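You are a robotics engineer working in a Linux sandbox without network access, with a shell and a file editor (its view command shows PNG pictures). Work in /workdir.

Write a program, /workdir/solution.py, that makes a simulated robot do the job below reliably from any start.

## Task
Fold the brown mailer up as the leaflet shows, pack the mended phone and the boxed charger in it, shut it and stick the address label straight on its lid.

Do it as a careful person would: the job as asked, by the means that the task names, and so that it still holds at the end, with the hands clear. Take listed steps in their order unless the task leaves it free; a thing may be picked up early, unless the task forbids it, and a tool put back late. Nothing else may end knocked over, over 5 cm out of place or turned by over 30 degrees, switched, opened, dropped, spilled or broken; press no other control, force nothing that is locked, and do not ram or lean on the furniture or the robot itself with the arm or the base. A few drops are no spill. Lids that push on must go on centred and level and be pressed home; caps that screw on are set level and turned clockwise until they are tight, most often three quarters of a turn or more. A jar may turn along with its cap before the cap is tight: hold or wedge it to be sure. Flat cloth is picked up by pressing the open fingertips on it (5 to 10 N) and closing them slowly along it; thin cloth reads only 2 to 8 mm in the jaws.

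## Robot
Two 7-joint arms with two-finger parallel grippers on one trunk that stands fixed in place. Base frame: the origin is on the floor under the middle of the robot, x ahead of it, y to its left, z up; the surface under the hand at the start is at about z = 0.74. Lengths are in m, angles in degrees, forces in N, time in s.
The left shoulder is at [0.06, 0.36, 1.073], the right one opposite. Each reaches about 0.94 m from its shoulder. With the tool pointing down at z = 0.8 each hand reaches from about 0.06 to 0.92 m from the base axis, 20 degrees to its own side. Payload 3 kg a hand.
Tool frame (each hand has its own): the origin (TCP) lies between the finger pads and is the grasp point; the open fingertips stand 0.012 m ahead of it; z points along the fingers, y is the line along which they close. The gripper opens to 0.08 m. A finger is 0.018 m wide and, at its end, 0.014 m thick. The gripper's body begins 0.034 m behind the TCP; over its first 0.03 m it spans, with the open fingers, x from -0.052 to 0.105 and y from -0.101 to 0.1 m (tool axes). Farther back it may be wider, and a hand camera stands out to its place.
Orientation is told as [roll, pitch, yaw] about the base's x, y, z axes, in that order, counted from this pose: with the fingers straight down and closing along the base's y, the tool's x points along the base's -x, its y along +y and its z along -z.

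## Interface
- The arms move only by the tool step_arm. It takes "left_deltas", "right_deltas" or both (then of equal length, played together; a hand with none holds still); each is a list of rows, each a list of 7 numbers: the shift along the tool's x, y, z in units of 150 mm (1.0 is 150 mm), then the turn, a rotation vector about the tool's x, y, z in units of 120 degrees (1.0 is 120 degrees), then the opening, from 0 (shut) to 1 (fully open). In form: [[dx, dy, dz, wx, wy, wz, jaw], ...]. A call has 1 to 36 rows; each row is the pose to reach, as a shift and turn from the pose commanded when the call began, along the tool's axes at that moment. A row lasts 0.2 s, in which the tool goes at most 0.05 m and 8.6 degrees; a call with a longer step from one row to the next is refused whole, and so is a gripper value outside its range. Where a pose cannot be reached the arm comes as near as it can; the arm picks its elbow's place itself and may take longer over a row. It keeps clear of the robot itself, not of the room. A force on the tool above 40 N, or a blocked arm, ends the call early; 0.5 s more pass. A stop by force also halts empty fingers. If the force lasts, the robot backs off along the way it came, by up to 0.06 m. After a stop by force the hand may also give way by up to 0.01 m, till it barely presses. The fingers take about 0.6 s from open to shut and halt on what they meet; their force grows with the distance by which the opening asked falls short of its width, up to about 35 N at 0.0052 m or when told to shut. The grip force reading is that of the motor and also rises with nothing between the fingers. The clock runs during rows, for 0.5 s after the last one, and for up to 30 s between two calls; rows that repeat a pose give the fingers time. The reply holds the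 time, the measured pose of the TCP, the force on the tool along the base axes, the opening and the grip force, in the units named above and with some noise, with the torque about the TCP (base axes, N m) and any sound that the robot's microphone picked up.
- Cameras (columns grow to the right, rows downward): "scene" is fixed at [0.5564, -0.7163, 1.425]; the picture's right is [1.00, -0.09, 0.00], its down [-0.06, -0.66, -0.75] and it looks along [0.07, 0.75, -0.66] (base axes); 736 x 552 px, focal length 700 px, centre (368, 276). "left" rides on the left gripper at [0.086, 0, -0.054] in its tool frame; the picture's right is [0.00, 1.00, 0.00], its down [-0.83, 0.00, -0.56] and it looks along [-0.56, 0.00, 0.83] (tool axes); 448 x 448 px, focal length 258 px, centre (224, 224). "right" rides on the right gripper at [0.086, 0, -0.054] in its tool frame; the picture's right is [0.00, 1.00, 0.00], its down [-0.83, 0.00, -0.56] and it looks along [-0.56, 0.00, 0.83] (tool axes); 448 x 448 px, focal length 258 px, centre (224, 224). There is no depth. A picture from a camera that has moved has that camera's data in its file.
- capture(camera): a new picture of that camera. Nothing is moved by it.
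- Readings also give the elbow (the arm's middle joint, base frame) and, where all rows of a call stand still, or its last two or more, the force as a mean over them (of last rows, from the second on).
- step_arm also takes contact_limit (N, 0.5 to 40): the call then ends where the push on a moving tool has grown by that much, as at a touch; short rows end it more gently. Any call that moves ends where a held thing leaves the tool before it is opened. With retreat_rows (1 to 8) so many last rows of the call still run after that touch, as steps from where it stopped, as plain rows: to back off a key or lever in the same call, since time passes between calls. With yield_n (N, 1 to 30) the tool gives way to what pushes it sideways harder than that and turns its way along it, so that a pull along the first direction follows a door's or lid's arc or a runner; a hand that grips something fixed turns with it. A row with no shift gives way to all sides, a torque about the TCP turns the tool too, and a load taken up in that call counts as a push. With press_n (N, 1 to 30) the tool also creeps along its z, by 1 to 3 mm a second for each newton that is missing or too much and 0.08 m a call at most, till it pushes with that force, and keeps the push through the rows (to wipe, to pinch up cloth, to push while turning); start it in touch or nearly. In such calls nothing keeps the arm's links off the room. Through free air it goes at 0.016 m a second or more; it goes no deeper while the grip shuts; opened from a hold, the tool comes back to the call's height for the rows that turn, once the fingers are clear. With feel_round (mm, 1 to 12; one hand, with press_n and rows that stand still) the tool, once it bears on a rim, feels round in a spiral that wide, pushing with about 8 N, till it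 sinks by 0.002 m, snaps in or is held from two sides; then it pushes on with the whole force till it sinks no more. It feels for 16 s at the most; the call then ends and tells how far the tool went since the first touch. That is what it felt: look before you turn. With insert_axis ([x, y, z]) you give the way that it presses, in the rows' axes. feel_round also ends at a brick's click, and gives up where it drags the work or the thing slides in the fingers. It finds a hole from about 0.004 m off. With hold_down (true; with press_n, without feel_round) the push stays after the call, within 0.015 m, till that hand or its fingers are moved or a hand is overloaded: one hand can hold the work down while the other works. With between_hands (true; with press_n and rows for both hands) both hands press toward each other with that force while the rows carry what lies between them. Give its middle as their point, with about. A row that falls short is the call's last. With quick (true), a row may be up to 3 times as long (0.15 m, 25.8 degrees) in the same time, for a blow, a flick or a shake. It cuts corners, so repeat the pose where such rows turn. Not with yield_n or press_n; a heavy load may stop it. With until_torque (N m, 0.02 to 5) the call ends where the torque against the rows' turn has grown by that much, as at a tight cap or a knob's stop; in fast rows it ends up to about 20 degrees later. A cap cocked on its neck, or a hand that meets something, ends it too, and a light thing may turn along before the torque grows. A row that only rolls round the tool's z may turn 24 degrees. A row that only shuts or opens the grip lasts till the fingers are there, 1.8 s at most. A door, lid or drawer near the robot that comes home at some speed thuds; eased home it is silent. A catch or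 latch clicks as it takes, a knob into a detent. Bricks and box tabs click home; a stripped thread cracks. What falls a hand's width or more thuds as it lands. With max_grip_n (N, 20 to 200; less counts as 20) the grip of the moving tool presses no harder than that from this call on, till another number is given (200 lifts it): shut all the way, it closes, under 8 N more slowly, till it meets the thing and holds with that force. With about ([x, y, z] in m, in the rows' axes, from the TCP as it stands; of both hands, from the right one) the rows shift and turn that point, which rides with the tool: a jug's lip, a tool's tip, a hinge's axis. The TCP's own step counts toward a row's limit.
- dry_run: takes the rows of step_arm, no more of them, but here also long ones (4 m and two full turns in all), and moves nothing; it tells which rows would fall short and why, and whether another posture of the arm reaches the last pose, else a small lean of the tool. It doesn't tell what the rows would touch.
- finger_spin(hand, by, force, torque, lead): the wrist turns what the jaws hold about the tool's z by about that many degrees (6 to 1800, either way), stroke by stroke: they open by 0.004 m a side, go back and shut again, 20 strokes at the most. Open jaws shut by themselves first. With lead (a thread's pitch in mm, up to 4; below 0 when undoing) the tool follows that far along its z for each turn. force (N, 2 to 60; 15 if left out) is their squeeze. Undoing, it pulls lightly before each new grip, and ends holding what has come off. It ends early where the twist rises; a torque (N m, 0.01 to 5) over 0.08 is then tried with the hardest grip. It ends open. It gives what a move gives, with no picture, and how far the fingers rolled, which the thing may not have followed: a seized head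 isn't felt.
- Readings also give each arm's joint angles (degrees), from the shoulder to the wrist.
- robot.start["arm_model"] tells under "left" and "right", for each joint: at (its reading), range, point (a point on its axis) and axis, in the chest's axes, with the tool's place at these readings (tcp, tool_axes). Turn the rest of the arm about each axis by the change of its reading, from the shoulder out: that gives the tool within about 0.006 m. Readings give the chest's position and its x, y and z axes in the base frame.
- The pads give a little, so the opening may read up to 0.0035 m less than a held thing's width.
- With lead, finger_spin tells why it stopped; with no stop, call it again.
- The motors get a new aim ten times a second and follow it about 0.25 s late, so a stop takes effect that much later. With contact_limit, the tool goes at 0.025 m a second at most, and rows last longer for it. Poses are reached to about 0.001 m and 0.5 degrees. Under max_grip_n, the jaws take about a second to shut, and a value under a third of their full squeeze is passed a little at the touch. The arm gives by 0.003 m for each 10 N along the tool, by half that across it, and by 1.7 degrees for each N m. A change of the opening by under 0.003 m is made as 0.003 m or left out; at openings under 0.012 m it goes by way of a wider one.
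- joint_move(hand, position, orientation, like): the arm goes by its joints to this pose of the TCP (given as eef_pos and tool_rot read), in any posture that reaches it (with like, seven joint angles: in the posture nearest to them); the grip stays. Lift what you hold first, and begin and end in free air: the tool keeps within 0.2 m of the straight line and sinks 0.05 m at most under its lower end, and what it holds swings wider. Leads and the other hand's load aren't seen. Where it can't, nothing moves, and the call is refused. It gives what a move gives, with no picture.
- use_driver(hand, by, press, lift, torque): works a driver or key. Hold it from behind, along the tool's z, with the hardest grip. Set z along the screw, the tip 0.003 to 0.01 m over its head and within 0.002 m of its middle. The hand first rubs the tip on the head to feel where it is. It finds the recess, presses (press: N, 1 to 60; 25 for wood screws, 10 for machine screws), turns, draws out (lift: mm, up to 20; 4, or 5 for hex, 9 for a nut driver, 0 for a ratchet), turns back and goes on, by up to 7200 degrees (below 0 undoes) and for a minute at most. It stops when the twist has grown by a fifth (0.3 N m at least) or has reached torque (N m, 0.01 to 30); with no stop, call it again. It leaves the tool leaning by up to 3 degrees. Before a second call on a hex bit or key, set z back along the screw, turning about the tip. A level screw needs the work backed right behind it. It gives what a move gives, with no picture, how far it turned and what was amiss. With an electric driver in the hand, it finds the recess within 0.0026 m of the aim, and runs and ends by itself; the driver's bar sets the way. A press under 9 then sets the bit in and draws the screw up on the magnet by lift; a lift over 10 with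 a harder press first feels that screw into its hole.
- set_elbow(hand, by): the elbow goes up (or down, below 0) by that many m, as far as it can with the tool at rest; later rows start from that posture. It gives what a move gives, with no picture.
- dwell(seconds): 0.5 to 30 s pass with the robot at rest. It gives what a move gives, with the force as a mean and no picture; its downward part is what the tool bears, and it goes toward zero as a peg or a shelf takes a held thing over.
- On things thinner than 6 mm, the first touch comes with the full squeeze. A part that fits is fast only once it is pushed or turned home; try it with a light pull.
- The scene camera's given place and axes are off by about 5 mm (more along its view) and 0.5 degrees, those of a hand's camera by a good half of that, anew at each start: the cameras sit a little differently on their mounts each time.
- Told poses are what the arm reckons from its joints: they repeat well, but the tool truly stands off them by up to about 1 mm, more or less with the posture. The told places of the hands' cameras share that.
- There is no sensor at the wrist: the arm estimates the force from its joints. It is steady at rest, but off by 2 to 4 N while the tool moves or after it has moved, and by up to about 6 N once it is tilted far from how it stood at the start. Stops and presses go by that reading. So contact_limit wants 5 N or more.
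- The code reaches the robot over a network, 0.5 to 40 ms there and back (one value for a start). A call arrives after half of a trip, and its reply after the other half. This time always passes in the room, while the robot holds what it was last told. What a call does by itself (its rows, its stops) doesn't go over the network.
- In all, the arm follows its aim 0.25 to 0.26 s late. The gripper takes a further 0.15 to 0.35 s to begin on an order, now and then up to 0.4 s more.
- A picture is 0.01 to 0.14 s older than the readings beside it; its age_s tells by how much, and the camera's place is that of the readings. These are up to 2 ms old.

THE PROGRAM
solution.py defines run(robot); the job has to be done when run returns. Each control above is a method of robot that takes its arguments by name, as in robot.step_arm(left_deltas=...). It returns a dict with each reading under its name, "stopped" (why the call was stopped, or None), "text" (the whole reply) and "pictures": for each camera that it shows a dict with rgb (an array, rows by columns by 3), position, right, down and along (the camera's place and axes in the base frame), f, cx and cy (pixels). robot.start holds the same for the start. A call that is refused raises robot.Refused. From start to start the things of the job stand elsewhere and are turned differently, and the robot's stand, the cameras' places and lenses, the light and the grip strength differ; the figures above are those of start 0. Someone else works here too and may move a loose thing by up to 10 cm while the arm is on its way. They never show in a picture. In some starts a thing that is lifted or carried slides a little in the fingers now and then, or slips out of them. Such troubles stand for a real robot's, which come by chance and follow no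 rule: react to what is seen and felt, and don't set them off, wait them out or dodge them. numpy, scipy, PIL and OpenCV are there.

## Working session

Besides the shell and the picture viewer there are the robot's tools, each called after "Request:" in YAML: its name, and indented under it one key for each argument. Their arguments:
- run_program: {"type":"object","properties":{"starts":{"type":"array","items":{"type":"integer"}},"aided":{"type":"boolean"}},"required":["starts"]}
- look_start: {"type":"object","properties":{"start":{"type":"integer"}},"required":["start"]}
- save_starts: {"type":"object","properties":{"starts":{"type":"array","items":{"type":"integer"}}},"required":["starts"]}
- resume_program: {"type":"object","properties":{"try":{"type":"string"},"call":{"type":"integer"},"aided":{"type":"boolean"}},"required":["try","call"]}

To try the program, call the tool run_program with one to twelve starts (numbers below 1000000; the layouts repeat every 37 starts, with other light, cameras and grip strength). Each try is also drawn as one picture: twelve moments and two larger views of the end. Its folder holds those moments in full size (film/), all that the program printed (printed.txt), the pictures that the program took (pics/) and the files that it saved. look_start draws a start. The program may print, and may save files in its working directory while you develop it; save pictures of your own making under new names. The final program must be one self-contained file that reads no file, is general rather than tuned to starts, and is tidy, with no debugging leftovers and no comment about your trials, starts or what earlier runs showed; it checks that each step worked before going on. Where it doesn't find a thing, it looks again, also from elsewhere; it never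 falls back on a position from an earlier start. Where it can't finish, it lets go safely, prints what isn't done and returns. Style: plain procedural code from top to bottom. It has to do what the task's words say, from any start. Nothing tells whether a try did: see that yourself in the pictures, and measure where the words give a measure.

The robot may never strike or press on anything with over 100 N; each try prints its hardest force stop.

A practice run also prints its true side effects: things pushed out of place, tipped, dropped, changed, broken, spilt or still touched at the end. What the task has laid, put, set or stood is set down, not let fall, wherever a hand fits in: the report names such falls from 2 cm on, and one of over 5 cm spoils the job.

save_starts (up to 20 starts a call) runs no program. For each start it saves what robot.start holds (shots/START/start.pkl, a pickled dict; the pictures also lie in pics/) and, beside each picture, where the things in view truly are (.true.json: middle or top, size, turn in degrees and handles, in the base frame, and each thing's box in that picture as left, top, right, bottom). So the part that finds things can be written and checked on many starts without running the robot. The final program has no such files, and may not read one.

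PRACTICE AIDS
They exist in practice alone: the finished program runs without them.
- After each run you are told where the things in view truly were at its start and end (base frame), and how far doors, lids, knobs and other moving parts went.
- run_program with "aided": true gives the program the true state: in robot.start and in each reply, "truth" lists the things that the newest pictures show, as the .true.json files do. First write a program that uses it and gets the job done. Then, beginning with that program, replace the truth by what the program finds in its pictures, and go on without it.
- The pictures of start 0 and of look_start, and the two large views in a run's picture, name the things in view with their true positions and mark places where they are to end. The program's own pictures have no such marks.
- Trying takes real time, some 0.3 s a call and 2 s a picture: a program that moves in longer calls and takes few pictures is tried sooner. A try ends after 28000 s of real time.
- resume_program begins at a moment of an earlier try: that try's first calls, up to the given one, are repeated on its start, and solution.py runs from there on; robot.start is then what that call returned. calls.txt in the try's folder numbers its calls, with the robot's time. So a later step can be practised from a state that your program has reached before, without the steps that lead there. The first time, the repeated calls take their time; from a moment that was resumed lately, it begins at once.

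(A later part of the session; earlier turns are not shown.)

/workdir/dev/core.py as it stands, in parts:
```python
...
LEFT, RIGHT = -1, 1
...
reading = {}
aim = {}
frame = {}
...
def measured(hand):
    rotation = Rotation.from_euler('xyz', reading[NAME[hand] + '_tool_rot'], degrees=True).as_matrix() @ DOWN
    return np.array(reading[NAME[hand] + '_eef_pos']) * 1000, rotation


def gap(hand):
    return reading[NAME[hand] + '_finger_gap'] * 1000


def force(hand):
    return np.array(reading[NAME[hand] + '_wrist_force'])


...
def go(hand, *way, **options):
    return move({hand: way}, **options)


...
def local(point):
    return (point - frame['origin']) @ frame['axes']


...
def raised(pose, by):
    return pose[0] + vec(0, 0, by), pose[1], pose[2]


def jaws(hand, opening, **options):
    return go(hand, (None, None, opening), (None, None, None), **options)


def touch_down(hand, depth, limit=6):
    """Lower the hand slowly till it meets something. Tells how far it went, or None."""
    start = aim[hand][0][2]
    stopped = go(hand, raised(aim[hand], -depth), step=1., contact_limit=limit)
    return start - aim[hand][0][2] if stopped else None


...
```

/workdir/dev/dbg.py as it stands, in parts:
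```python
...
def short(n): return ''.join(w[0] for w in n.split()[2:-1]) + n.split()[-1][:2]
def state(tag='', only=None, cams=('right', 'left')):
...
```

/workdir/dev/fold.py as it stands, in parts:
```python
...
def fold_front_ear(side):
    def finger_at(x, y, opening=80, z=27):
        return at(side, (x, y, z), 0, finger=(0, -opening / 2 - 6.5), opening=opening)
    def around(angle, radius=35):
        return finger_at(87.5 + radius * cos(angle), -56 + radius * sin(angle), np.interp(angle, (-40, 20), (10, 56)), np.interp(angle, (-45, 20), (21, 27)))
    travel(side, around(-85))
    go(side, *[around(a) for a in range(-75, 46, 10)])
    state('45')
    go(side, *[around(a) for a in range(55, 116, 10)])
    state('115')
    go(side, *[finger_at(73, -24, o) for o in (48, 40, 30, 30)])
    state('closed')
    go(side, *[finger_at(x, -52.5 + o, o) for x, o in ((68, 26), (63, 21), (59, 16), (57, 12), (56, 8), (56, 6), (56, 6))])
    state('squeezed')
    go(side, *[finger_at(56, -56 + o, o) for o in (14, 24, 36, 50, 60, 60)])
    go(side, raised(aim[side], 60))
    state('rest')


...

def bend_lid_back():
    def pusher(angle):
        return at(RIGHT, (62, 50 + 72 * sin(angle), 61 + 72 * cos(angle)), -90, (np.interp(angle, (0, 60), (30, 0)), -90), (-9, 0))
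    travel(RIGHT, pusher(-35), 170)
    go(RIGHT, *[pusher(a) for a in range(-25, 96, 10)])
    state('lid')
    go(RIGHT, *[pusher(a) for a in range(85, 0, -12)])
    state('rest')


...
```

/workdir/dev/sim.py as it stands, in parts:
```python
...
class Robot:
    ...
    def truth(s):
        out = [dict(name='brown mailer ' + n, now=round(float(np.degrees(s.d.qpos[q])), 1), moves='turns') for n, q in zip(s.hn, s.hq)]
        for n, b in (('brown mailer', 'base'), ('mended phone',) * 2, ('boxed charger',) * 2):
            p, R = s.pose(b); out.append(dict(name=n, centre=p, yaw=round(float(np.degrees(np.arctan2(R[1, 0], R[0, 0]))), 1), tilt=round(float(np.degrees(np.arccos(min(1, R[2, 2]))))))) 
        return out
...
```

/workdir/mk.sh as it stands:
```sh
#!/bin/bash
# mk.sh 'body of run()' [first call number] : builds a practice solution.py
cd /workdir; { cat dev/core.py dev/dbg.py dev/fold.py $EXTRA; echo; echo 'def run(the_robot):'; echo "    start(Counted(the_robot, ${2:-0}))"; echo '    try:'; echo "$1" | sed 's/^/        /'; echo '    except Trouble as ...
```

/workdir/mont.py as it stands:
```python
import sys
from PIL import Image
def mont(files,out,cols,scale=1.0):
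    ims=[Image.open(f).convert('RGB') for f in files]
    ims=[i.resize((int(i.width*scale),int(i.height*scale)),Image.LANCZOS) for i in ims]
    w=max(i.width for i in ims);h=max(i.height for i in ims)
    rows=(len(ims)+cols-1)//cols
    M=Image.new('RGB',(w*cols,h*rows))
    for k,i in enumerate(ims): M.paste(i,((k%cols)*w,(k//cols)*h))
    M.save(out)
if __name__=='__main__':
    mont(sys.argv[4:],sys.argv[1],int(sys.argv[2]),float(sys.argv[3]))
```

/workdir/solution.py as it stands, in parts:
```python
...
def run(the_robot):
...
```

```bash
cd /workdir; cat > dev/x.py <<'E'
def fine(tag, names='rowa rwto riwa rfea rbea bwa fwa'):
    T = truth(('right', 'left')); A = {short(n): t['now'] for n, t in T.items() if 'moves' in t and 'mailer' in n}
    print(tag, ' '.join(f'{k}={A[k]:.1f}' for k in names.split() if k in A), 'sum %.1f' % sum(A.get(k, 0) for k in names.split()[:3]), local(measured(RIGHT)[0]), 'gap %.1f' % gap(RIGHT), 'grip', reading['right_finger_force'], force(RIGHT) @ frame['axes'])
E
EXTRA=dev/x.py ./mk.sh "true_frame()
STRICT=False; globals()['STRICT']=False
aim[RIGHT] = (*measured(RIGHT), 11)
fine('start')
print(TRUTH['brown mailer right inner wall'])
go(RIGHT, *[(None, None, 18)] * 10, press_n=30, hold_down=True)
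fine('loose30')
go(RIGHT, *[(None, None, 0)] * 10, press_n=30, hold_down=True)
fine('shut30')
go(RIGHT, *[(None, None, 15)] * 10, press_n=30, hold_down=True)
fine('loose30')
go(RIGHT, *[(None, None, 0)] * 10, press_n=10, hold_down=True)
fine('shut10')
go(RIGHT, *[(None, None, 0)] * 10, press_n=30, hold_down=True)
fine('shut30')
for i in range(4):
    go(RIGHT, raised(aim[RIGHT], -3.5), (None, None, None), step=1)
    fine('down')
jaws(RIGHT, 30)
go(RIGHT, raised(aim[RIGHT], 70))
fine('rest')" 302
```

```text
(no output)
```

Request:
resume_program:
  try: "036_start2"
  call: 302
  aided: true

```text
start 2: the program ran to its end; ended at 377 s after 34 calls; force stops 1, the hardest at 40 N; side effects: parcel left back ear is still touched; picture: runs/038_start2/film.png
truly, at the start (base frame, m): brown mailer middle [0.515, -0.114, 0.741], turned -87.0 degrees; mended phone middle [0.464, 0.164, 0.748], turned -140.0 degrees; brown mailer inside top [0.519, -0.114, 0.743], turned -87.0 degrees; boxed charger middle [0.675, 0.098, 0.749], turned -34.0 degrees; address label middle [0.684, -0.37, 0.815], turned -94.0 degrees; brown mailer right inner wall middle [0.524, -0.298, 0.741], turned to -0.0 degrees (shut 90.0, open 0.0); brown mailer right wall top middle [0.522, -0.266, 0.741], turned to -0.0 degrees (shut 90.0, open 0.0); brown mailer right outer wall middle [0.521, -0.234, 0.741], turned to -0.0 degrees (shut 90.0, open 0.0); label feeder middle [0.729, -0.374, 0.777], turned -94.0 degrees; brown mailer right back ear middle [0.599, -0.22, 0.741], turned to 0.0 degrees (shut 90.0, open 0.0); keypad middle [0.615, 0.37, 0.756], turned -90.0 degrees; brown mailer right front ear middle [0.441, -0.228, 0.741], turned to -0.0 degrees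 (shut 90.0, open 0.0); brown mailer right lid wing middle [0.68, -0.207, 0.741], turned to 0.0 degrees (shut 90.0, open 0.0); brown mailer left lid wing middle [0.67, -0.006, 0.741], turned to 0.0 degrees (shut 90.0, open 0.0); brown mailer left inner wall middle [0.507, 0.07, 0.741], turned to -0.0 degrees (shut 90.0, open 0.0); brown mailer left back ear middle [0.589, -0.001, 0.741], turned to 0.0 degrees (shut 90.0, open 0.0)
truly, at the end (base frame, m): brown mailer middle [0.537, -0.14, 0.742], turned -82.0 degrees; brown mailer inside top [0.541, -0.139, 0.743], turned -82.0 degrees; boxed charger middle [0.675, 0.098, 0.749], turned -34.0 degrees; address label middle [0.684, -0.37, 0.815], turned -94.0 degrees; brown mailer right inner wall middle [0.552, -0.238, 0.799], turned to 83.1 degrees (shut 90.0, open 0.0); brown mailer right wall top middle [0.556, -0.265, 0.791], turned to 35.0 degrees (shut 90.0, open 0.0); brown mailer left back ear middle [0.553, -0.046, 0.769], turned to 83.4 degrees (shut 90.0, open 0.0); brown mailer right front ear middle [0.519, -0.232, 0.771], turned to 86.0 degrees (shut 90.0, open 0.0); brown mailer left wall top middle [0.515, 0.011, 0.742], turned to 0.7 degrees (shut 90.0, open 0.0); brown mailer left outer wall middle [0.52, -0.021, 0.742], turned to 0.8 degrees (shut 90.0, open 0.0); brown mailer right outer wall middle [0.553, -0.247, 0.765], turned to 52.0 degrees (shut 90.0, open 0.0); brown mailer left inner wall middle [0.51, 0.042, 0.743], turned to -0.0 degrees (shut 90.0, open 0.0); brown mailer left front ear middle [0.493, -0.059, 0.771], turned to 92.9 degrees (shut 90.0, open 0.0); brown mailer left lid wing middle [0.612, -0.027, 0.832], turned to 0.6 degrees (shut 90.0, open 0.0); brown mailer right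 lid wing middle [0.641, -0.226, 0.831], turned to 0.0 degrees (shut 90.0, open 0.0); brown mailer front wall middle [0.483, -0.148, 0.77], turned to 84.4 degrees (shut 90.0, open 0.0)
truly, parts that move: brown mailer right inner wall turns from 90 (shut) to 0 (open) degrees: -0 at the start, -0 to 122.6 on the way, 83.1 at the end; brown mailer right wall top turns from 90 (shut) to 0 (open) degrees: -0 at the start, -0 to 73.9 on the way, 35 at the end; brown mailer right outer wall turns from 90 (shut) to 0 (open) degrees: -0 at the start, -0 to 90.4 on the way, 52 at the end; brown mailer right back ear turns from 90 (shut) to 0 (open) degrees: 0 at the start, 0 to 89.4 on the way, 89.4 at the end; brown mailer right front ear turns from 90 (shut) to 0 (open) degrees: -0 at the start, -0 to 90 on the way, 86 at the end; brown mailer right lid wing turns from 90 (shut) to 0 (open) degrees: 0 at the start, 0 to 0 on the way, 0 at the end; brown mailer left lid wing turns from 90 (shut) to 0 (open) degrees: 0 at the start, 0 to 0.7 on the way, 0.6 at the end; brown mailer left inner wall turns from 90 (shut) to 0 (open) degrees: -0 at the start, -0 to -0 on the way, -0 at the end
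start rowa=90.4 rwto=52.3 riwa=122.6 rfea=89.9 bwa=91.6 fwa=84.4 sum 265.3 [ 85.8 -11.3  30.6] gap 12.2 grip 2.6 [-3.6 -0.3  1.4]
{'name': 'brown mailer right inner wall', 'centre': [0.546, -0.219, 0.775], 'handles': [[0.546, -0.218, 0.755]], 'moves': 'turns', 'axis': [-0.99, -0.13, 0.0], 'pivot': [0.547, -0.222, 0.804], 'now': 122.6, 'shut_open': [90.0, 0.0]}
loose30 rowa=89.3 rwto=73.9 riwa=98.3 rfea=89.6 rbea=89.4 bwa=91.5 fwa=84.4 sum 261.5 [ 85.8 -11.1  28.2] gap 18.5 grip 0.6 [ 0.  -5.7 31. ]
shut30 rowa=89.4 rwto=72.1 riwa=101.8 rfea=89.5 bwa=91.5 fwa=84.4 sum 263.3 [ 85.5 -11.   28.3] gap 13.8 grip 19.7 [-1.3 -5.6 30.6]
loose30 rowa=89.4 rwto=72.2 riwa=101.7 rfea=89.5 bwa=91.5 fwa=84.4 sum 263.3 [ 85.5 -10.9  28.4] gap 14.8 grip 0.2 [-1.  -5.5 30.5]
shut10 rowa=90.0 rwto=69.4 riwa=110.6 rfea=89.5 bwa=91.5 fwa=84.4 sum 270.0 [ 87.4 -10.9  28.9] gap 9.1 grip 20.3 [-1.7 -2.3 10.2]
shut30 rowa=90.0 rwto=69.4 riwa=110.7 rfea=89.5 bwa=91.5 fwa=84.4 sum 270.1 [ 87.5 -10.8  28.9] gap 9.1 grip 19.9 [ 1.1 -6.  30.3]
   STOP stopped in row 5 (right hand): the force on the tool passed its limit at 40
down rowa=90.0 rwto=69.2 riwa=110.9 rfea=89.5 bwa=91.5 fwa=84.4 sum 270.1 [87.9 -9.9 28.7] gap 9.1 grip 19.7 [ 0.8 -0.8  4.6]
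down rowa=90.0 rwto=69.0 riwa=111.0 rfea=89.5 bwa=91.5 fwa=84.4 sum 270.0 [87.9 -9.9 28.7] gap 9.1 grip 20.1 [-0.  -3.7 11.2]
down rowa=90.0 rwto=69.0 riwa=111.0 rfea=89.5 bwa=91.5 fwa=84.4 sum 270.0 [87.9 -9.8 28.7] gap 9.1 grip 19.4 [ 1.7 -6.3 21.7]
down rowa=90.0 rwto=69.1 riwa=110.9 rfea=89.5 bwa=91.5 fwa=84.4 sum 270.0 [87.8 -9.7 28.6] gap 9.1 grip 19.5 [ 2.7 -7.8 29.4]
rest rowa=52.0 rwto=35.0 riwa=83.1 rfea=86.0 fwa=84.4 sum 170.1 [87.9 -9.9 87.4] gap 30.2 grip 0.1 [-1.2 -0.4 -0.5]
```

```bash
cd /workdir; EXTRA=dev/x.py ./mk.sh "true_frame()
STRICT=False; globals()['STRICT']=False
aim[RIGHT] = (*measured(RIGHT), 11)
go(RIGHT, *[(None, None, 14)] * 10, press_n=30, hold_down=True)
fine('loose30')
for o in (8, 9, 10, 11):
    go(RIGHT, *[(None, None, 0)] * 10, press_n=10, hold_down=True)
    fine('shut10')
    go(RIGHT, *[(None, None, 0)] * 8, *[(None, None, o)] * 12, press_n=30, hold_down=True)
    fine(f'{o}/30')
jaws(RIGHT, 30)
go(RIGHT, raised(aim[RIGHT], 70))
fine('rest')" 302
```

```text
(no output)
```

Request:
resume_program:
  try: "036_start2"
  call: 302
  aided: true

```text
start 2: the program ran to its end; ended at 388 s after 32 calls; force stops 0; side effects: parcel left back ear is still touched; picture: runs/039_start2/film.png
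truly, at the start (base frame, m): brown mailer middle [0.515, -0.114, 0.741], turned -87.0 degrees; mended phone middle [0.464, 0.164, 0.748], turned -140.0 degrees; brown mailer inside top [0.519, -0.114, 0.743], turned -87.0 degrees; boxed charger middle [0.675, 0.098, 0.749], turned -34.0 degrees; address label middle [0.684, -0.37, 0.815], turned -94.0 degrees; brown mailer right inner wall middle [0.524, -0.298, 0.741], turned to -0.0 degrees (shut 90.0, open 0.0); brown mailer right wall top middle [0.522, -0.266, 0.741], turned to -0.0 degrees (shut 90.0, open 0.0); brown mailer right outer wall middle [0.521, -0.234, 0.741], turned to -0.0 degrees (shut 90.0, open 0.0); label feeder middle [0.729, -0.374, 0.777], turned -94.0 degrees; brown mailer right back ear middle [0.599, -0.22, 0.741], turned to 0.0 degrees (shut 90.0, open 0.0); keypad middle [0.615, 0.37, 0.756], turned -90.0 degrees; brown mailer right front ear middle [0.441, -0.228, 0.741], turned to -0.0 degrees (shut 90.0, open 0.0); brown mailer right lid wing middle [0.68, -0.207, 0.741], turned to 0.0 degrees (shut 90.0, open 0.0); brown mailer left lid wing middle [0.67, -0.006, 0.741], turned to 0.0 degrees (shut 90.0, open 0.0); brown mailer left inner wall middle [0.507, 0.07, 0.741], turned to -0.0 degrees (shut 90.0, open 0.0); brown mailer left back ear middle [0.589, -0.001, 0.741], turned to 0.0 degrees (shut 90.0, open 0.0)
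truly, at the end (base frame, m): brown mailer middle [0.536, -0.137, 0.741], turned -82.0 degrees; brown mailer inside top [0.54, -0.137, 0.743], turned -82.0 degrees; boxed charger middle [0.675, 0.098, 0.749], turned -34.0 degrees; address label middle [0.684, -0.37, 0.815], turned -94.0 degrees; brown mailer right wall top middle [0.548, -0.224, 0.801], turned to 68.7 degrees (shut 90.0, open 0.0); brown mailer right inner wall middle [0.547, -0.22, 0.774], turned to 109.6 degrees (shut 90.0, open 0.0); brown mailer left back ear middle [0.551, -0.045, 0.768], turned to 86.0 degrees (shut 90.0, open 0.0); brown mailer right outer wall middle [0.548, -0.227, 0.771], turned to 89.9 degrees (shut 90.0, open 0.0); brown mailer right front ear middle [0.517, -0.228, 0.771], turned to 89.5 degrees (shut 90.0, open 0.0); brown mailer left wall top middle [0.514, 0.014, 0.742], turned to 0.7 degrees (shut 90.0, open 0.0); brown mailer left outer wall middle [0.519, -0.018, 0.742], turned to 0.9 degrees (shut 90.0, open 0.0); brown mailer left front ear middle [0.492, -0.056, 0.771], turned to 92.9 degrees (shut 90.0, open 0.0); brown mailer left inner wall middle [0.51, 0.045, 0.743], turned to -0.0 degrees (shut 90.0, open 0.0); brown mailer left lid wing middle [0.609, -0.025, 0.832], turned to 0.6 degrees (shut 90.0, open 0.0); brown mailer right lid wing middle [0.637, -0.225, 0.832], turned to 0.0 degrees (shut 90.0, open 0.0); brown mailer front wall middle [0.482, -0.145, 0.77], turned to 84.4 degrees (shut 90.0, open 0.0)
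truly, parts that move: brown mailer right inner wall turns from 90 (shut) to 0 (open) degrees: -0 at the start, -0 to 122.6 on the way, 109.6 at the end; brown mailer right wall top turns from 90 (shut) to 0 (open) degrees: -0 at the start, -0 to 72.1 on the way, 68.7 at the end; brown mailer right outer wall turns from 90 (shut) to 0 (open) degrees: -0 at the start, -0 to 90.4 on the way, 89.9 at the end; brown mailer right back ear turns from 90 (shut) to 0 (open) degrees: 0 at the start, 0 to 0 on the way, 0 at the end; brown mailer right front ear turns from 90 (shut) to 0 (open) degrees: -0 at the start, -0 to 89.9 on the way, 89.5 at the end; brown mailer right lid wing turns from 90 (shut) to 0 (open) degrees: 0 at the start, 0 to 0 on the way, 0 at the end; brown mailer left lid wing turns from 90 (shut) to 0 (open) degrees: 0 at the start, 0 to 0.7 on the way, 0.6 at the end; brown mailer left inner wall turns from 90 (shut) to 0 (open) degrees: -0 at the start, -0 to -0 on the way, -0 at the end
loose30 rowa=89.6 rwto=70.9 riwa=104.6 rfea=89.7 bwa=91.5 fwa=84.5 sum 265.1 [ 85.7 -10.8  28.5] gap 13.3 grip 4.1 [-0.7 -4.  29.2]
shut10 rowa=90.0 rwto=69.2 riwa=110.8 rfea=89.5 bwa=91.5 fwa=84.5 sum 270.0 [ 87.4 -10.9  29. ] gap 9.1 grip 20.1 [-0.7 -2.   9.9]
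8/30 rowa=89.9 rwto=70.4 riwa=109.0 rfea=89.5 bwa=91.5 fwa=84.5 sum 269.3 [ 87.2 -10.6  28.8] gap 9.9 grip 3.3 [ 2.5 -5.4 31.1]
shut10 rowa=89.9 rwto=70.1 riwa=110.0 rfea=89.5 bwa=91.5 fwa=84.5 sum 270.0 [ 87.4 -10.7  28.9] gap 9.1 grip 20.1 [-1.  -0.2 11.5]
9/30 rowa=89.9 rwto=70.8 riwa=109.0 rfea=89.5 bwa=91.5 fwa=84.4 sum 269.7 [ 87.2 -10.3  28.7] gap 9.6 grip 2.7 [ 2.3 -4.9 30.1]
shut10 rowa=89.9 rwto=70.2 riwa=109.9 rfea=89.5 bwa=91.5 fwa=84.4 sum 270.0 [ 87.3 -10.4  28.9] gap 9.1 grip 20.3 [-0.9 -0.5  9.7]
10/30 rowa=89.8 rwto=71.3 riwa=107.7 rfea=89.5 bwa=91.5 fwa=84.4 sum 268.8 [ 87.1 -10.   28.7] gap 10.4 grip 0.9 [ 2.1 -5.  30.2]
shut10 rowa=89.9 rwto=70.5 riwa=109.6 rfea=89.5 bwa=91.5 fwa=84.4 sum 270.0 [ 87.1 -10.1  28.8] gap 9.1 grip 20.7 [-1.6 -1.8 12. ]
11/30 rowa=89.7 rwto=72.0 riwa=107.0 rfea=89.4 bwa=91.5 fwa=84.4 sum 268.7 [87.2 -9.9 28.6] gap 11.2 grip 0.1 [ 0.4 -2.7 29.8]
rest rowa=89.9 rwto=69.2 riwa=109.6 rfea=89.5 fwa=84.4 sum 268.7 [ 86.6 -11.6  86.2] gap 30.4 grip 0.0 [ 0.3 -1.9 -2.9]
```

```bash
cd /workdir; tail -3 runs/039_start2/calls.txt; EXTRA=dev/x.py ./mk.sh "true_frame()
STRICT=False; globals()['STRICT']=False
travel(RIGHT, at(RIGHT, (50, -50.5, 38), 0, (12, 0), opening=40))
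jaws(RIGHT, 0)
fine('gripped')
reading.update(robot.dwell(seconds=10))
fine('10s')
let_go(RIGHT)
fine('free')
travel(RIGHT, at(RIGHT, (87.5, -12, 24), -90, opening=20))
touch_down(RIGHT, 18, 8)
for n in (15, 22, 30):
    go(RIGHT, *[(None, None, 10)] * 12, press_n=n, hold_down=True)
    fine(f'10/{n}')
jaws(RIGHT, 30)
go(RIGHT, raised(aim[RIGHT], 70))
fine('rest')" 334
```

```text
332 388.1 s step_arm
333 388.1 s capture
334 388.2 s capture
```

Request:
resume_program:
  try: "039_start2"
  call: 334
  aided: true

```text
start 2: the program ran to its end; ended at 428 s after 31 calls; force stops 1, the hardest at 40 N; side effects: parcel left back ear is still touched; picture: runs/040_start2/film.png
truly, at the start (base frame, m): brown mailer middle [0.515, -0.114, 0.741], turned -87.0 degrees; mended phone middle [0.464, 0.164, 0.748], turned -140.0 degrees; brown mailer inside top [0.519, -0.114, 0.743], turned -87.0 degrees; boxed charger middle [0.675, 0.098, 0.749], turned -34.0 degrees; address label middle [0.684, -0.37, 0.815], turned -94.0 degrees; brown mailer right inner wall middle [0.524, -0.298, 0.741], turned to -0.0 degrees (shut 90.0, open 0.0); brown mailer right wall top middle [0.522, -0.266, 0.741], turned to -0.0 degrees (shut 90.0, open 0.0); brown mailer right outer wall middle [0.521, -0.234, 0.741], turned to -0.0 degrees (shut 90.0, open 0.0); label feeder middle [0.729, -0.374, 0.777], turned -94.0 degrees; brown mailer right back ear middle [0.599, -0.22, 0.741], turned to 0.0 degrees (shut 90.0, open 0.0); keypad middle [0.615, 0.37, 0.756], turned -90.0 degrees; brown mailer right front ear middle [0.441, -0.228, 0.741], turned to -0.0 degrees (shut 90.0, open 0.0); brown mailer right lid wing middle [0.68, -0.207, 0.741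], turned to 0.0 degrees (shut 90.0, open 0.0); brown mailer left lid wing middle [0.67, -0.006, 0.741], turned to 0.0 degrees (shut 90.0, open 0.0); brown mailer left inner wall middle [0.507, 0.07, 0.741], turned to -0.0 degrees (shut 90.0, open 0.0); brown mailer left back ear middle [0.589, -0.001, 0.741], turned to 0.0 degrees (shut 90.0, open 0.0)
truly, at the end (base frame, m): brown mailer middle [0.536, -0.136, 0.741], turned -82.0 degrees; brown mailer inside top [0.54, -0.136, 0.743], turned -82.0 degrees; boxed charger middle [0.675, 0.098, 0.749], turned -34.0 degrees; address label middle [0.684, -0.37, 0.815], turned -94.0 degrees; brown mailer left back ear middle [0.556, -0.044, 0.772], turned to 87.4 degrees (shut 90.0, open 0.0); brown mailer left outer wall middle [0.519, -0.017, 0.742], turned to 0.9 degrees (shut 90.0, open 0.0); brown mailer left wall top middle [0.515, 0.015, 0.742], turned to 0.7 degrees (shut 90.0, open 0.0); brown mailer left front ear middle [0.495, -0.055, 0.769], turned to 92.8 degrees (shut 90.0, open 0.0); brown mailer right inner wall middle [0.55, -0.234, 0.799], turned to 80.4 degrees (shut 90.0, open 0.0); brown mailer left inner wall middle [0.51, 0.046, 0.743], turned to -0.0 degrees (shut 90.0, open 0.0); brown mailer right wall top middle [0.554, -0.262, 0.791], turned to 36.9 degrees (shut 90.0, open 0.0); brown mailer left lid wing middle [0.621, -0.022, 0.827], turned to 0.6 degrees (shut 90.0, open 0.0); brown mailer right front ear middle [0.52, -0.227, 0.769], turned to 89.5 degrees (shut 90.0, open 0.0); brown mailer right outer wall middle [0.552, -0.244, 0.765], turned to 52.0 degrees (shut 90.0, open 0.0); brown mailer right lid wing middle [0.65, -0.222, 0.827], turned to 0.0 degrees (shut 90.0, open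 0.0); brown mailer front wall middle [0.485, -0.144, 0.77], turned to 90.1 degrees (shut 90.0, open 0.0)
truly, parts that move: brown mailer right inner wall turns from 90 (shut) to 0 (open) degrees: -0 at the start, -0 to 122.6 on the way, 80.4 at the end; brown mailer right wall top turns from 90 (shut) to 0 (open) degrees: -0 at the start, -0 to 72.1 on the way, 36.9 at the end; brown mailer right outer wall turns from 90 (shut) to 0 (open) degrees: -0 at the start, -0 to 90.4 on the way, 52 at the end; brown mailer right back ear turns from 90 (shut) to 0 (open) degrees: 0 at the start, 0 to 0 on the way, 0 at the end; brown mailer right front ear turns from 90 (shut) to 0 (open) degrees: -0 at the start, -0 to 89.9 on the way, 89.5 at the end; brown mailer right lid wing turns from 90 (shut) to 0 (open) degrees: 0 at the start, 0 to 0 on the way, 0 at the end; brown mailer left lid wing turns from 90 (shut) to 0 (open) degrees: 0 at the start, 0 to 0.7 on the way, 0.6 at the end; brown mailer left inner wall turns from 90 (shut) to 0 (open) degrees: -0 at the start, -0 to -0 on the way, -0 at the end
gripped rowa=87.4 rwto=46.6 riwa=100.9 bwa=91.7 fwa=89.9 sum 234.9 [ 51.8 -51.1  49.7] gap 2.9 grip 20.2 [ 0.  -0.5  1.2]
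10s rowa=85.8 rwto=44.7 riwa=95.9 rfea=89.5 bwa=91.7 fwa=90.0 sum 226.4 [ 51.8 -51.   49.7] gap 2.9 grip 19.8 [-0.1 -0.3  1.1]
free rowa=85.5 rwto=44.4 riwa=95.3 rfea=89.5 bwa=91.8 fwa=90.1 sum 225.2 [ 52.6 -51.4  99.3] gap 39.8 grip 0.1 [-1.1  0.6 -2. ]
   STOP stopped in row 6 (right hand): the force on the tool passed its limit at 40
10/15 rowa=89.2 rwto=42.9 riwa=101.1 rfea=89.4 bwa=84.4 fwa=90.1 sum 233.2 [ 86.  -12.2  71. ] gap 10.9 grip 2.2 [ 0.9 -4.  14.7]
10/22 rowa=89.2 rwto=43.1 riwa=101.1 rfea=89.4 bwa=84.2 fwa=90.1 sum 233.4 [ 86.1 -12.   70.9] gap 10.9 grip 1.3 [ 0.6 -6.  22.1]
10/30 rowa=89.2 rwto=43.5 riwa=101.1 rfea=89.5 bwa=83.6 fwa=90.1 sum 233.8 [ 86.  -11.9  70.8] gap 10.9 grip 1.3 [ 0.5 -5.  28.9]
rest rowa=52.0 rwto=36.9 riwa=80.4 rfea=89.5 fwa=90.1 sum 169.3 [ 87.1 -12.1 128.6] gap 29.9 grip 0.1 [-0.1  0.  -2.8]
```

```bash
cd /workdir; python3 - <<'E'
s=open('dev/fold.py').read()
a=s.index("    state('squeezed')\n    jaws(side, 11)"); b=s.index("def bend_lid_back")
s=s[:a]+'''    fine('squeezed')
    jaws(side, 11)
    touch_down(side, 18, 10)
    fine('touch')
    for opening, newtons in ((11, 20), (11, 30), (0, 10), (10, 30)):
        go(side, *[(None, None, opening)] * 10, press_n=newtons, hold_down=True)
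        fine('pressed')
    jaws(side, 30)
    go(side, raised(aim[side], 70))
    fine('rest')


'''+s[b:]
open('dev/fold.py','w').write(s)
E
EXTRA=dev/x.py ./mk.sh "true_frame()
travel(RIGHT, at(RIGHT, (50, -50.5, 38), 0, (12, 0), opening=40))
jaws(RIGHT, 0)
reading.update(robot.dwell(seconds=3))
let_go(RIGHT)
fine('free')
mark('lock')
lock_side(RIGHT)" 283
```

```text
(no output)
```

Request:
resume_program:
  try: "036_start2"
  call: 283
  aided: true

```text
start 2: the program ran to its end; ended at 377 s after 46 calls; force stops 0; side effects: parcel left back ear is still touched; picture: runs/041_start2/film.png
truly, at the start (base frame, m): brown mailer middle [0.515, -0.114, 0.741], turned -87.0 degrees; mended phone middle [0.464, 0.164, 0.748], turned -140.0 degrees; brown mailer inside top [0.519, -0.114, 0.743], turned -87.0 degrees; boxed charger middle [0.675, 0.098, 0.749], turned -34.0 degrees; address label middle [0.684, -0.37, 0.815], turned -94.0 degrees; brown mailer right inner wall middle [0.524, -0.298, 0.741], turned to -0.0 degrees (shut 90.0, open 0.0); brown mailer right wall top middle [0.522, -0.266, 0.741], turned to -0.0 degrees (shut 90.0, open 0.0); brown mailer right outer wall middle [0.521, -0.234, 0.741], turned to -0.0 degrees (shut 90.0, open 0.0); label feeder middle [0.729, -0.374, 0.777], turned -94.0 degrees; brown mailer right back ear middle [0.599, -0.22, 0.741], turned to 0.0 degrees (shut 90.0, open 0.0); keypad middle [0.615, 0.37, 0.756], turned -90.0 degrees; brown mailer right front ear middle [0.441, -0.228, 0.741], turned to -0.0 degrees (shut 90.0, open 0.0); brown mailer right lid wing middle [0.68, -0.207, 0.741], turned to 0.0 degrees (shut 90.0, open 0.0); brown mailer left lid wing middle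 [0.67, -0.006, 0.741], turned to 0.0 degrees (shut 90.0, open 0.0); brown mailer left inner wall middle [0.507, 0.07, 0.741], turned to -0.0 degrees (shut 90.0, open 0.0); brown mailer left back ear middle [0.589, -0.001, 0.741], turned to 0.0 degrees (shut 90.0, open 0.0)
truly, at the end (base frame, m): brown mailer middle [0.536, -0.137, 0.741], turned -82.0 degrees; brown mailer inside top [0.54, -0.136, 0.743], turned -82.0 degrees; boxed charger middle [0.675, 0.098, 0.749], turned -34.0 degrees; address label middle [0.684, -0.37, 0.815], turned -94.0 degrees; brown mailer right wall top middle [0.548, -0.225, 0.802], turned to 53.3 degrees (shut 90.0, open 0.0); brown mailer right inner wall middle [0.546, -0.214, 0.777], turned to 110.6 degrees (shut 90.0, open 0.0); brown mailer left back ear middle [0.552, -0.045, 0.768], turned to 87.0 degrees (shut 90.0, open 0.0); brown mailer right outer wall middle [0.548, -0.227, 0.771], turned to 89.3 degrees (shut 90.0, open 0.0); brown mailer left wall top middle [0.515, 0.014, 0.742], turned to 0.7 degrees (shut 90.0, open 0.0); brown mailer left outer wall middle [0.519, -0.018, 0.742], turned to 0.8 degrees (shut 90.0, open 0.0); brown mailer right front ear middle [0.519, -0.227, 0.769], turned to 89.5 degrees (shut 90.0, open 0.0); brown mailer left front ear middle [0.495, -0.055, 0.769], turned to 92.9 degrees (shut 90.0, open 0.0); brown mailer left inner wall middle [0.511, 0.045, 0.743], turned to -0.0 degrees (shut 90.0, open 0.0); brown mailer left lid wing middle [0.609, -0.025, 0.832], turned to 0.6 degrees (shut 90.0, open 0.0); brown mailer right lid wing middle [0.636, -0.224, 0.832], turned to 0.0 degrees (shut 90.0, open 0.0); brown mailer front wall middle [0.485, -0.144, 0.77], turned to 90.5 degrees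 (shut 90.0, open 0.0)
truly, parts that move: brown mailer right inner wall turns from 90 (shut) to 0 (open) degrees: -0 at the start, -0 to 154.9 on the way, 110.6 at the end; brown mailer right wall top turns from 90 (shut) to 0 (open) degrees: -0 at the start, -0 to 69.8 on the way, 53.3 at the end; brown mailer right outer wall turns from 90 (shut) to 0 (open) degrees: -0 at the start, -0.3 to 90.6 on the way, 89.3 at the end; brown mailer right back ear turns from 90 (shut) to 0 (open) degrees: 0 at the start, 0 to 88.4 on the way, 88.1 at the end; brown mailer right front ear turns from 90 (shut) to 0 (open) degrees: -0 at the start, -78.8 to 172 on the way, 89.5 at the end; brown mailer right lid wing turns from 90 (shut) to 0 (open) degrees: 0 at the start, 0 to 0.7 on the way, 0 at the end; brown mailer left lid wing turns from 90 (shut) to 0 (open) degrees: 0 at the start, 0 to 0.7 on the way, 0.6 at the end; brown mailer left inner wall turns from 90 (shut) to 0 (open) degrees: -0 at the start, -0 to -0 on the way, -0 at the end
free rowa=45.9 rwto=9.6 riwa=91.6 rfea=94.2 bwa=92.8 fwa=90.4 sum 147.1 [ 52.8 -50.9  99.3] gap 39.8 grip 0.1 [ 0.3  0.3 -1.6]
== lock @293
90: bwa=93 fwa=90 lbea=87 lfea=93 rfea=94 riwa=92 rowa=88 rwto=10 | d=(0,0,2) dyaw=0 tilt=0 | L[-1 -4 19] R[ 4  1 -2] sw 58 81  
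230: bwa=92 fwa=90 lbea=88 lfea=93 li=-51 rfea=94 riwa=125 rowa=90 rwto=17 | d=(-1,0,1) dyaw=0 tilt=0 | L[-2  0 19] sw 57 67  
268: bwa=92 fwa=90 lbea=87 lfea=93 li=-51 rfea=90 riwa=132 rowa=90 rwto=32 | d=(-1,0,1) dyaw=0 tilt=0 | L[-1  0 19] R[-9 -3 10] sw 57 62  
squeezed rowa=90.6 rwto=38.7 riwa=130.2 rfea=90.4 bwa=91.6 fwa=90.5 sum 259.5 [ 85.1 -12.   42.6] gap 13.3 grip 20.7 [-7.  -0.5  8.4]
touch rowa=90.5 rwto=43.0 riwa=126.9 rfea=90.1 bwa=91.6 fwa=90.5 sum 260.4 [ 85.  -12.4  41.9] gap 13.5 grip 4.8 [-3.6  0.8  0.4]
pressed rowa=90.5 rwto=50.0 riwa=123.7 rfea=90.1 bwa=91.6 fwa=90.5 sum 264.2 [ 85.4 -11.8  30.5] gap 13.0 grip 4.0 [-3.4 -2.1 19.1]
pressed rowa=90.4 rwto=52.4 riwa=121.9 rfea=89.9 bwa=91.6 fwa=90.5 sum 264.7 [ 85.4 -11.6  30.3] gap 12.7 grip 3.4 [-2.5 -4.6 29.6]
pressed rowa=90.5 rwto=58.3 riwa=121.1 rfea=89.9 bwa=91.5 fwa=90.6 sum 269.9 [ 87.4 -11.7  29.9] gap 8.8 grip 19.9 [-1.6 -0.6  9.3]
pressed rowa=90.1 rwto=68.8 riwa=109.9 rfea=90.0 bwa=91.5 fwa=90.6 sum 268.8 [ 87.  -11.1  28.9] gap 10.4 grip 1.4 [ 1.4 -4.8 29.4]
rest rowa=89.3 rwto=53.3 riwa=110.6 rfea=89.5 fwa=90.5 sum 253.2 [ 87.4 -12.5  86.8] gap 30.4 grip 0.0 [-0.8 -0.6 -0.9]
```

```bash
cd /workdir; ls runs/041_start2/pics | tail -12; python3 - <<'E'
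import glob,subprocess
f=sorted(glob.glob('/workdir/runs/041_start2/pics/*.png'))
print(f[-4:])
subprocess.run(['python3','mont.py','view/a.png','2','1.6']+f[-4:])
E
```

```text
362_right.json
362_right.png
363_left.json
363_left.png
365_right.json
365_right.png
366_left.json
366_left.png
369_right.json
369_right.png
370_left.json
370_left.png
['/workdir/runs/041_start2/pics/365_right.png', '/workdir/runs/041_start2/pics/366_left.png', '/workdir/runs/041_start2/pics/369_right.png', '/workdir/runs/041_start2/pics/370_left.png']
```

View /workdir/view/a.png

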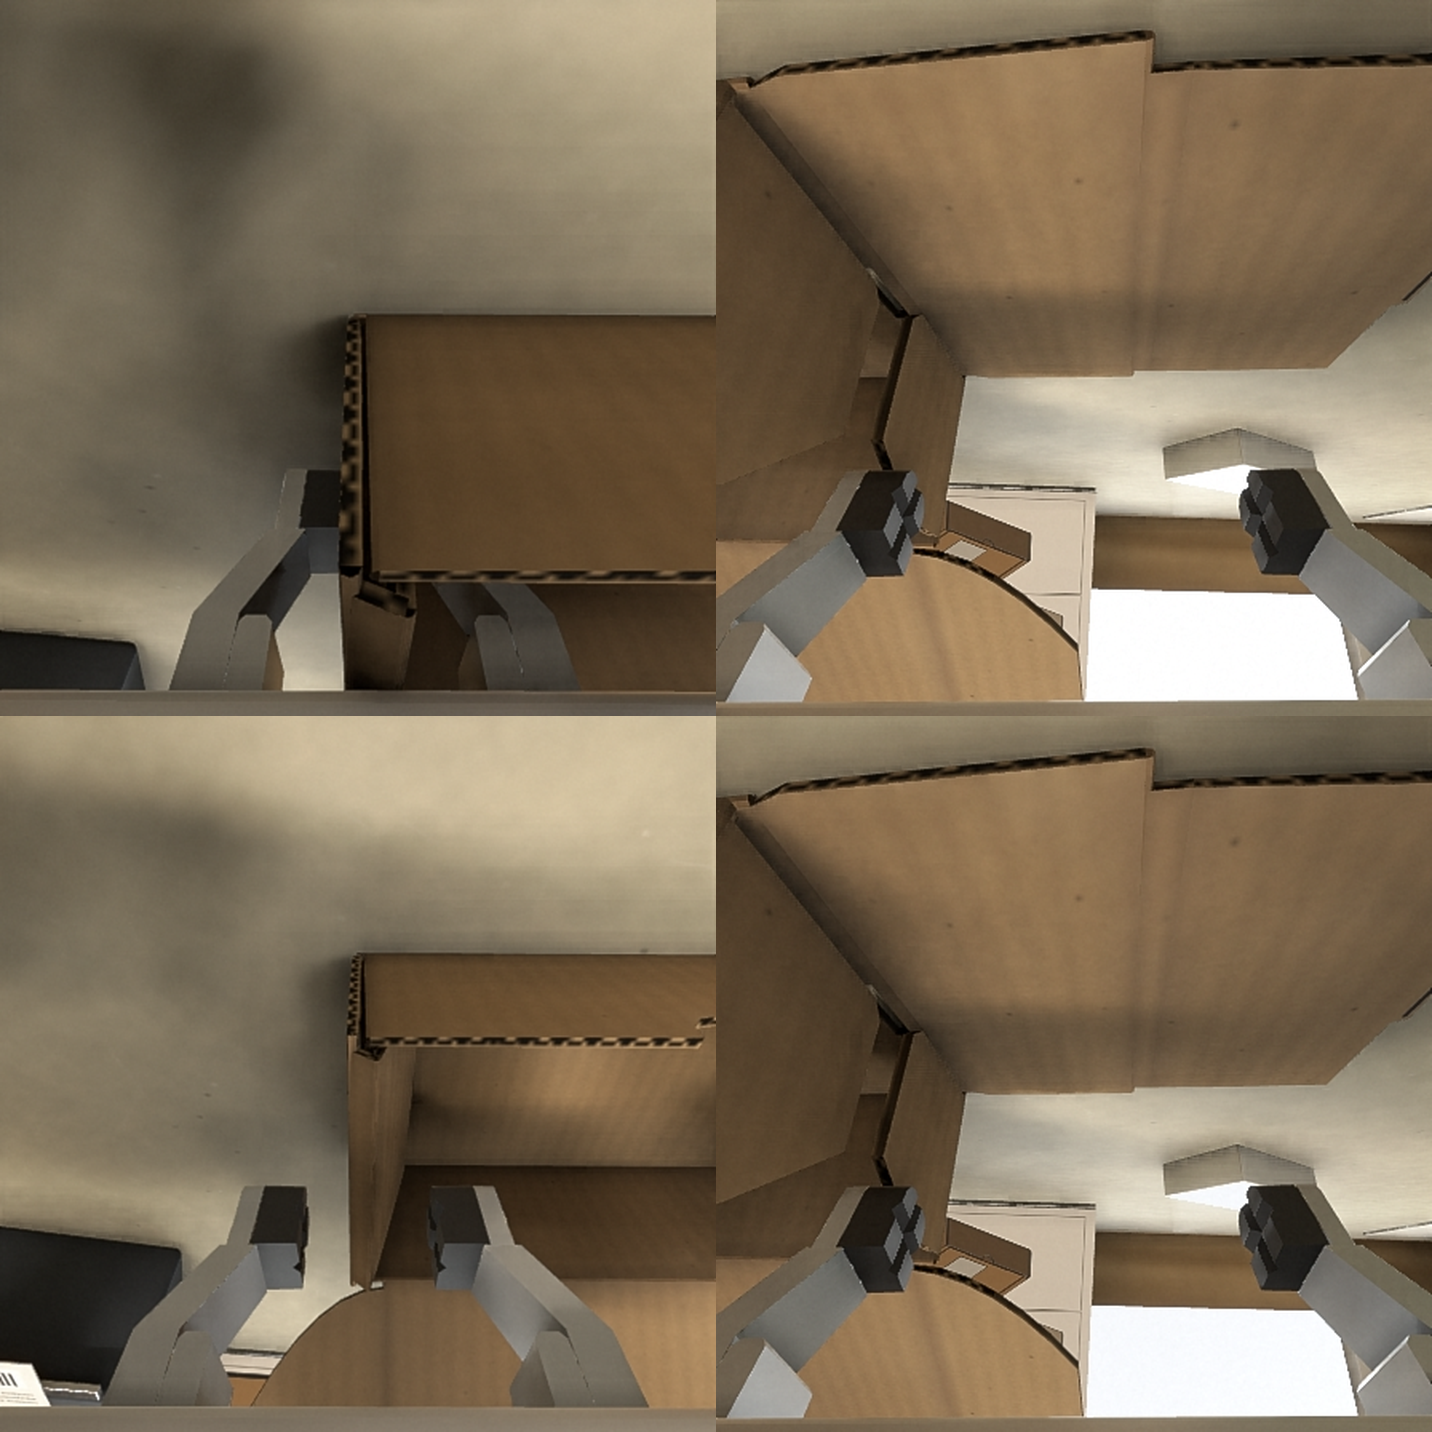

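```bash
cd /workdir; grep -n "" runs/041_start2/calls.txt | sed -n '315,335p' | cut -c1-60;  EXTRA=dev/x.py ./mk.sh "true_frame()
globals()['STRICT']=False
aim[RIGHT] = (*measured(RIGHT), 0)
fine('start')
jaws(RIGHT, 9.5)
fine('9.5')
go(RIGHT, *[(None, None, None)] * 10, press_n=30)
fine('30')
for i in range(5):
    go(RIGHT, raised((*measured(RIGHT), 9.5), -10.5 - .5 * i), (None, None, None), (None, None, None), step=1.5)
    fine('down')
go(RIGHT, *[(None, None, None)] * 50, press_n=30)
fine('10s')
jaws(RIGHT, 30)
go(RIGHT, raised(aim[RIGHT], 70))
fine('rest')
travel(RIGHT, at(RIGHT, (110, 0, 100), 180))
fine('look')" 320
```

```text
315:315 366.2 s capture
316:316 366.2 s capture
317:317 368.7 s step_arm
318:318 368.7 s capture
319:319 368.8 s capture
320:320 371.7 s step_arm
321:321 371.7 s capture
322:322 371.7 s capture
323:323 374.2 s step_arm
324:324 374.2 s capture
325:325 374.3 s capture
326:326 375.6 s step_arm
327:327 376.5 s step_arm
328:328 376.5 s capture
329:329 376.5 s capture
```

Request:
resume_program:
  try: "041_start2"
  call: 320
  aided: true

```text
start 2: the program ran to its end; ended at 404 s after 37 calls; force stops 2, the hardest at 46 N; side effects: parcel left back ear is still touched; picture: runs/042_start2/film.png
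truly, at the start (base frame, m): brown mailer middle [0.515, -0.114, 0.741], turned -87.0 degrees; mended phone middle [0.464, 0.164, 0.748], turned -140.0 degrees; brown mailer inside top [0.519, -0.114, 0.743], turned -87.0 degrees; boxed charger middle [0.675, 0.098, 0.749], turned -34.0 degrees; address label middle [0.684, -0.37, 0.815], turned -94.0 degrees; brown mailer right inner wall middle [0.524, -0.298, 0.741], turned to -0.0 degrees (shut 90.0, open 0.0); brown mailer right wall top middle [0.522, -0.266, 0.741], turned to -0.0 degrees (shut 90.0, open 0.0); brown mailer right outer wall middle [0.521, -0.234, 0.741], turned to -0.0 degrees (shut 90.0, open 0.0); label feeder middle [0.729, -0.374, 0.777], turned -94.0 degrees; brown mailer right back ear middle [0.599, -0.22, 0.741], turned to 0.0 degrees (shut 90.0, open 0.0); keypad middle [0.615, 0.37, 0.756], turned -90.0 degrees; brown mailer right front ear middle [0.441, -0.228, 0.741], turned to -0.0 degrees (shut 90.0, open 0.0); brown mailer right lid wing middle [0.68, -0.207, 0.741], turned to 0.0 degrees (shut 90.0, open 0.0); brown mailer left lid wing middle [0.67, -0.006, 0.741], turned to 0.0 degrees (shut 90.0, open 0.0); brown mailer left inner wall middle [0.507, 0.07, 0.741], turned to -0.0 degrees (shut 90.0, open 0.0); brown mailer left back ear middle [0.589, -0.001, 0.741], turned to 0.0 degrees (shut 90.0, open 0.0)
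truly, at the end (base frame, m): brown mailer middle [0.538, -0.139, 0.741], turned -82.0 degrees; boxed charger middle [0.675, 0.098, 0.749], turned -34.0 degrees; address label middle [0.684, -0.37, 0.815], turned -94.0 degrees; brown mailer right inner wall middle [0.552, -0.237, 0.798], turned to 83.8 degrees (shut 90.0, open 0.0); brown mailer left back ear middle [0.556, -0.046, 0.771], turned to 85.6 degrees (shut 90.0, open 0.0); brown mailer left wall top middle [0.516, 0.012, 0.743], turned to 0.7 degrees (shut 90.0, open 0.0); brown mailer left outer wall middle [0.52, -0.02, 0.742], turned to 0.9 degrees (shut 90.0, open 0.0); brown mailer right wall top middle [0.556, -0.264, 0.791], turned to 35.2 degrees (shut 90.0, open 0.0); brown mailer left inner wall middle [0.511, 0.043, 0.743], turned to -0.0 degrees (shut 90.0, open 0.0); brown mailer left front ear middle [0.497, -0.057, 0.769], turned to 92.9 degrees (shut 90.0, open 0.0); brown mailer right outer wall middle [0.554, -0.246, 0.765], turned to 52.0 degrees (shut 90.0, open 0.0); brown mailer right front ear middle [0.522, -0.23, 0.769], turned to 89.0 degrees (shut 90.0, open 0.0); brown mailer right back ear middle [0.581, -0.222, 0.771], turned to 86.4 degrees (shut 90.0, open 0.0); brown mailer left lid wing middle [0.618, -0.025, 0.829], turned to 0.6 degrees (shut 90.0, open 0.0); brown mailer right lid wing middle [0.648, -0.224, 0.829], turned to 0.0 degrees (shut 90.0, open 0.0); brown mailer front wall middle [0.487, -0.146, 0.77], turned to 90.5 degrees (shut 90.0, open 0.0)
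truly, parts that move: brown mailer right inner wall turns from 90 (shut) to 0 (open) degrees: -0 at the start, -0 to 132.5 on the way, 83.8 at the end; brown mailer right wall top turns from 90 (shut) to 0 (open) degrees: -0 at the start, -0 to 70.4 on the way, 35.2 at the end; brown mailer right outer wall turns from 90 (shut) to 0 (open) degrees: -0 at the start, -0 to 90.6 on the way, 52 at the end; brown mailer right back ear turns from 90 (shut) to 0 (open) degrees: 0 at the start, 0 to 90.5 on the way, 86.4 at the end; brown mailer right front ear turns from 90 (shut) to 0 (open) degrees: -0 at the start, -0 to 94.2 on the way, 89 at the end; brown mailer right lid wing turns from 90 (shut) to 0 (open) degrees: 0 at the start, 0 to 0 on the way, 0 at the end; brown mailer left lid wing turns from 90 (shut) to 0 (open) degrees: 0 at the start, 0 to 0.7 on the way, 0.6 at the end; brown mailer left inner wall turns from 90 (shut) to 0 (open) degrees: -0 at the start, -0 to -0 on the way, -0 at the end
start rowa=90.5 rwto=58.3 riwa=121.1 rfea=89.9 bwa=91.5 fwa=90.6 sum 269.9 [ 87.3 -12.7  30.1] gap 8.8 grip 20.2 [-1.6 -0.6  9.3]
9.5 rowa=90.5 rwto=58.7 riwa=120.1 rfea=90.0 bwa=91.5 fwa=90.6 sum 269.3 [ 87.2 -12.8  30. ] gap 9.9 grip 0.4 [-1.4 -0.4  9.3]
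30 rowa=90.0 rwto=69.5 riwa=109.3 rfea=90.0 bwa=91.5 fwa=90.6 sum 268.8 [ 86.9 -12.2  28.8] gap 10.4 grip 1.0 [ 1.8 -4.9 27.8]
   STOP stopped in row 5 (right hand): the force on the tool passed its limit at 46
down rowa=90.2 rwto=64.2 riwa=114.3 rfea=90.0 bwa=90.5 fwa=90.5 sum 268.7 [ 87.  -11.   29.4] gap 10.1 grip 0.9 [ 0.5 -1.1  4.7]
down rowa=90.0 rwto=70.1 riwa=108.4 rfea=89.5 bwa=90.3 fwa=90.5 sum 268.5 [ 86.7 -10.9  28.7] gap 10.9 grip 2.1 [ 3.6 -5.5 31. ]
down rowa=90.1 rwto=70.1 riwa=108.3 rfea=89.6 bwa=90.2 fwa=90.5 sum 268.5 [ 86.6 -10.8  28.7] gap 10.9 grip 2.4 [ 4.2 -6.  33.7]
down rowa=90.1 rwto=70.1 riwa=108.3 rfea=89.6 bwa=90.2 fwa=90.5 sum 268.5 [ 86.5 -10.7  28.7] gap 10.9 grip 2.7 [ 4.  -5.6 33.6]
   STOP stopped in row 3 (right hand): the force on the tool passed its limit at 43
down rowa=90.1 rwto=64.7 riwa=113.9 rfea=89.9 bwa=87.5 fwa=90.5 sum 268.7 [ 87.2 -10.3  29.3] gap 10.4 grip 0.9 [-0.3 -3.6  4.2]
10s rowa=89.8 rwto=70.4 riwa=107.8 rfea=89.5 bwa=86.6 fwa=90.5 sum 268.0 [86.5 -9.7 28.6] gap 10.7 grip 1.7 [ 1.3 -6.7 31.1]
rest rowa=52.0 rwto=35.2 riwa=83.8 rfea=89.0 fwa=90.5 sum 171.0 [87.7 -9.9 87.9] gap 30.2 grip 0.1 [-0.4 -1.7 -1.7]
look rowa=52.0 rwto=35.2 riwa=83.8 rfea=89.0 rbea=86.4 fwa=90.5 sum 171.0 [109.2  -0.6 111.7] gap 0.0 grip 15.5 [-1.1  0.5 -0.4]
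```

```bash
cd /workdir; cat dev/tools.py; python3 - <<'E'
import glob,subprocess
f=sorted(glob.glob('/workdir/runs/042_start2/pics/*_right.png'))
print(f[-1:])
subprocess.run(['python3','mont.py','view/a.png','1','2']+f[-1:])
E
```

```text
import json,numpy as np,cv2
from PIL import Image
def load(f):
    d=json.load(open(f[:-4]+'.json')); d={k:np.array(v) for k,v in d.items()}
    d['rgb']=np.array(Image.open(f).convert('RGB')); return d
def proj(c,P):
    q=P-c['position']; z=q@c['along']
    return np.stack([c['cx']+c['f']*(q@c['right'])/z, c['cy']+c['f']*(q@c['down'])/z],-1)
def rect(c,o,ex,ey,xs,ys):
    X,Y=np.meshgrid(xs,ys); P=o+X[...,None]*ex+Y[...,None]*ey
    u=proj(c,P).astype(np.float32)-.5
    return cv2.remap(c['rgb'],u[...,0],u[...,1],cv2.INTER_CUBIC)
['/workdir/runs/042_start2/pics/399_right.png']
```

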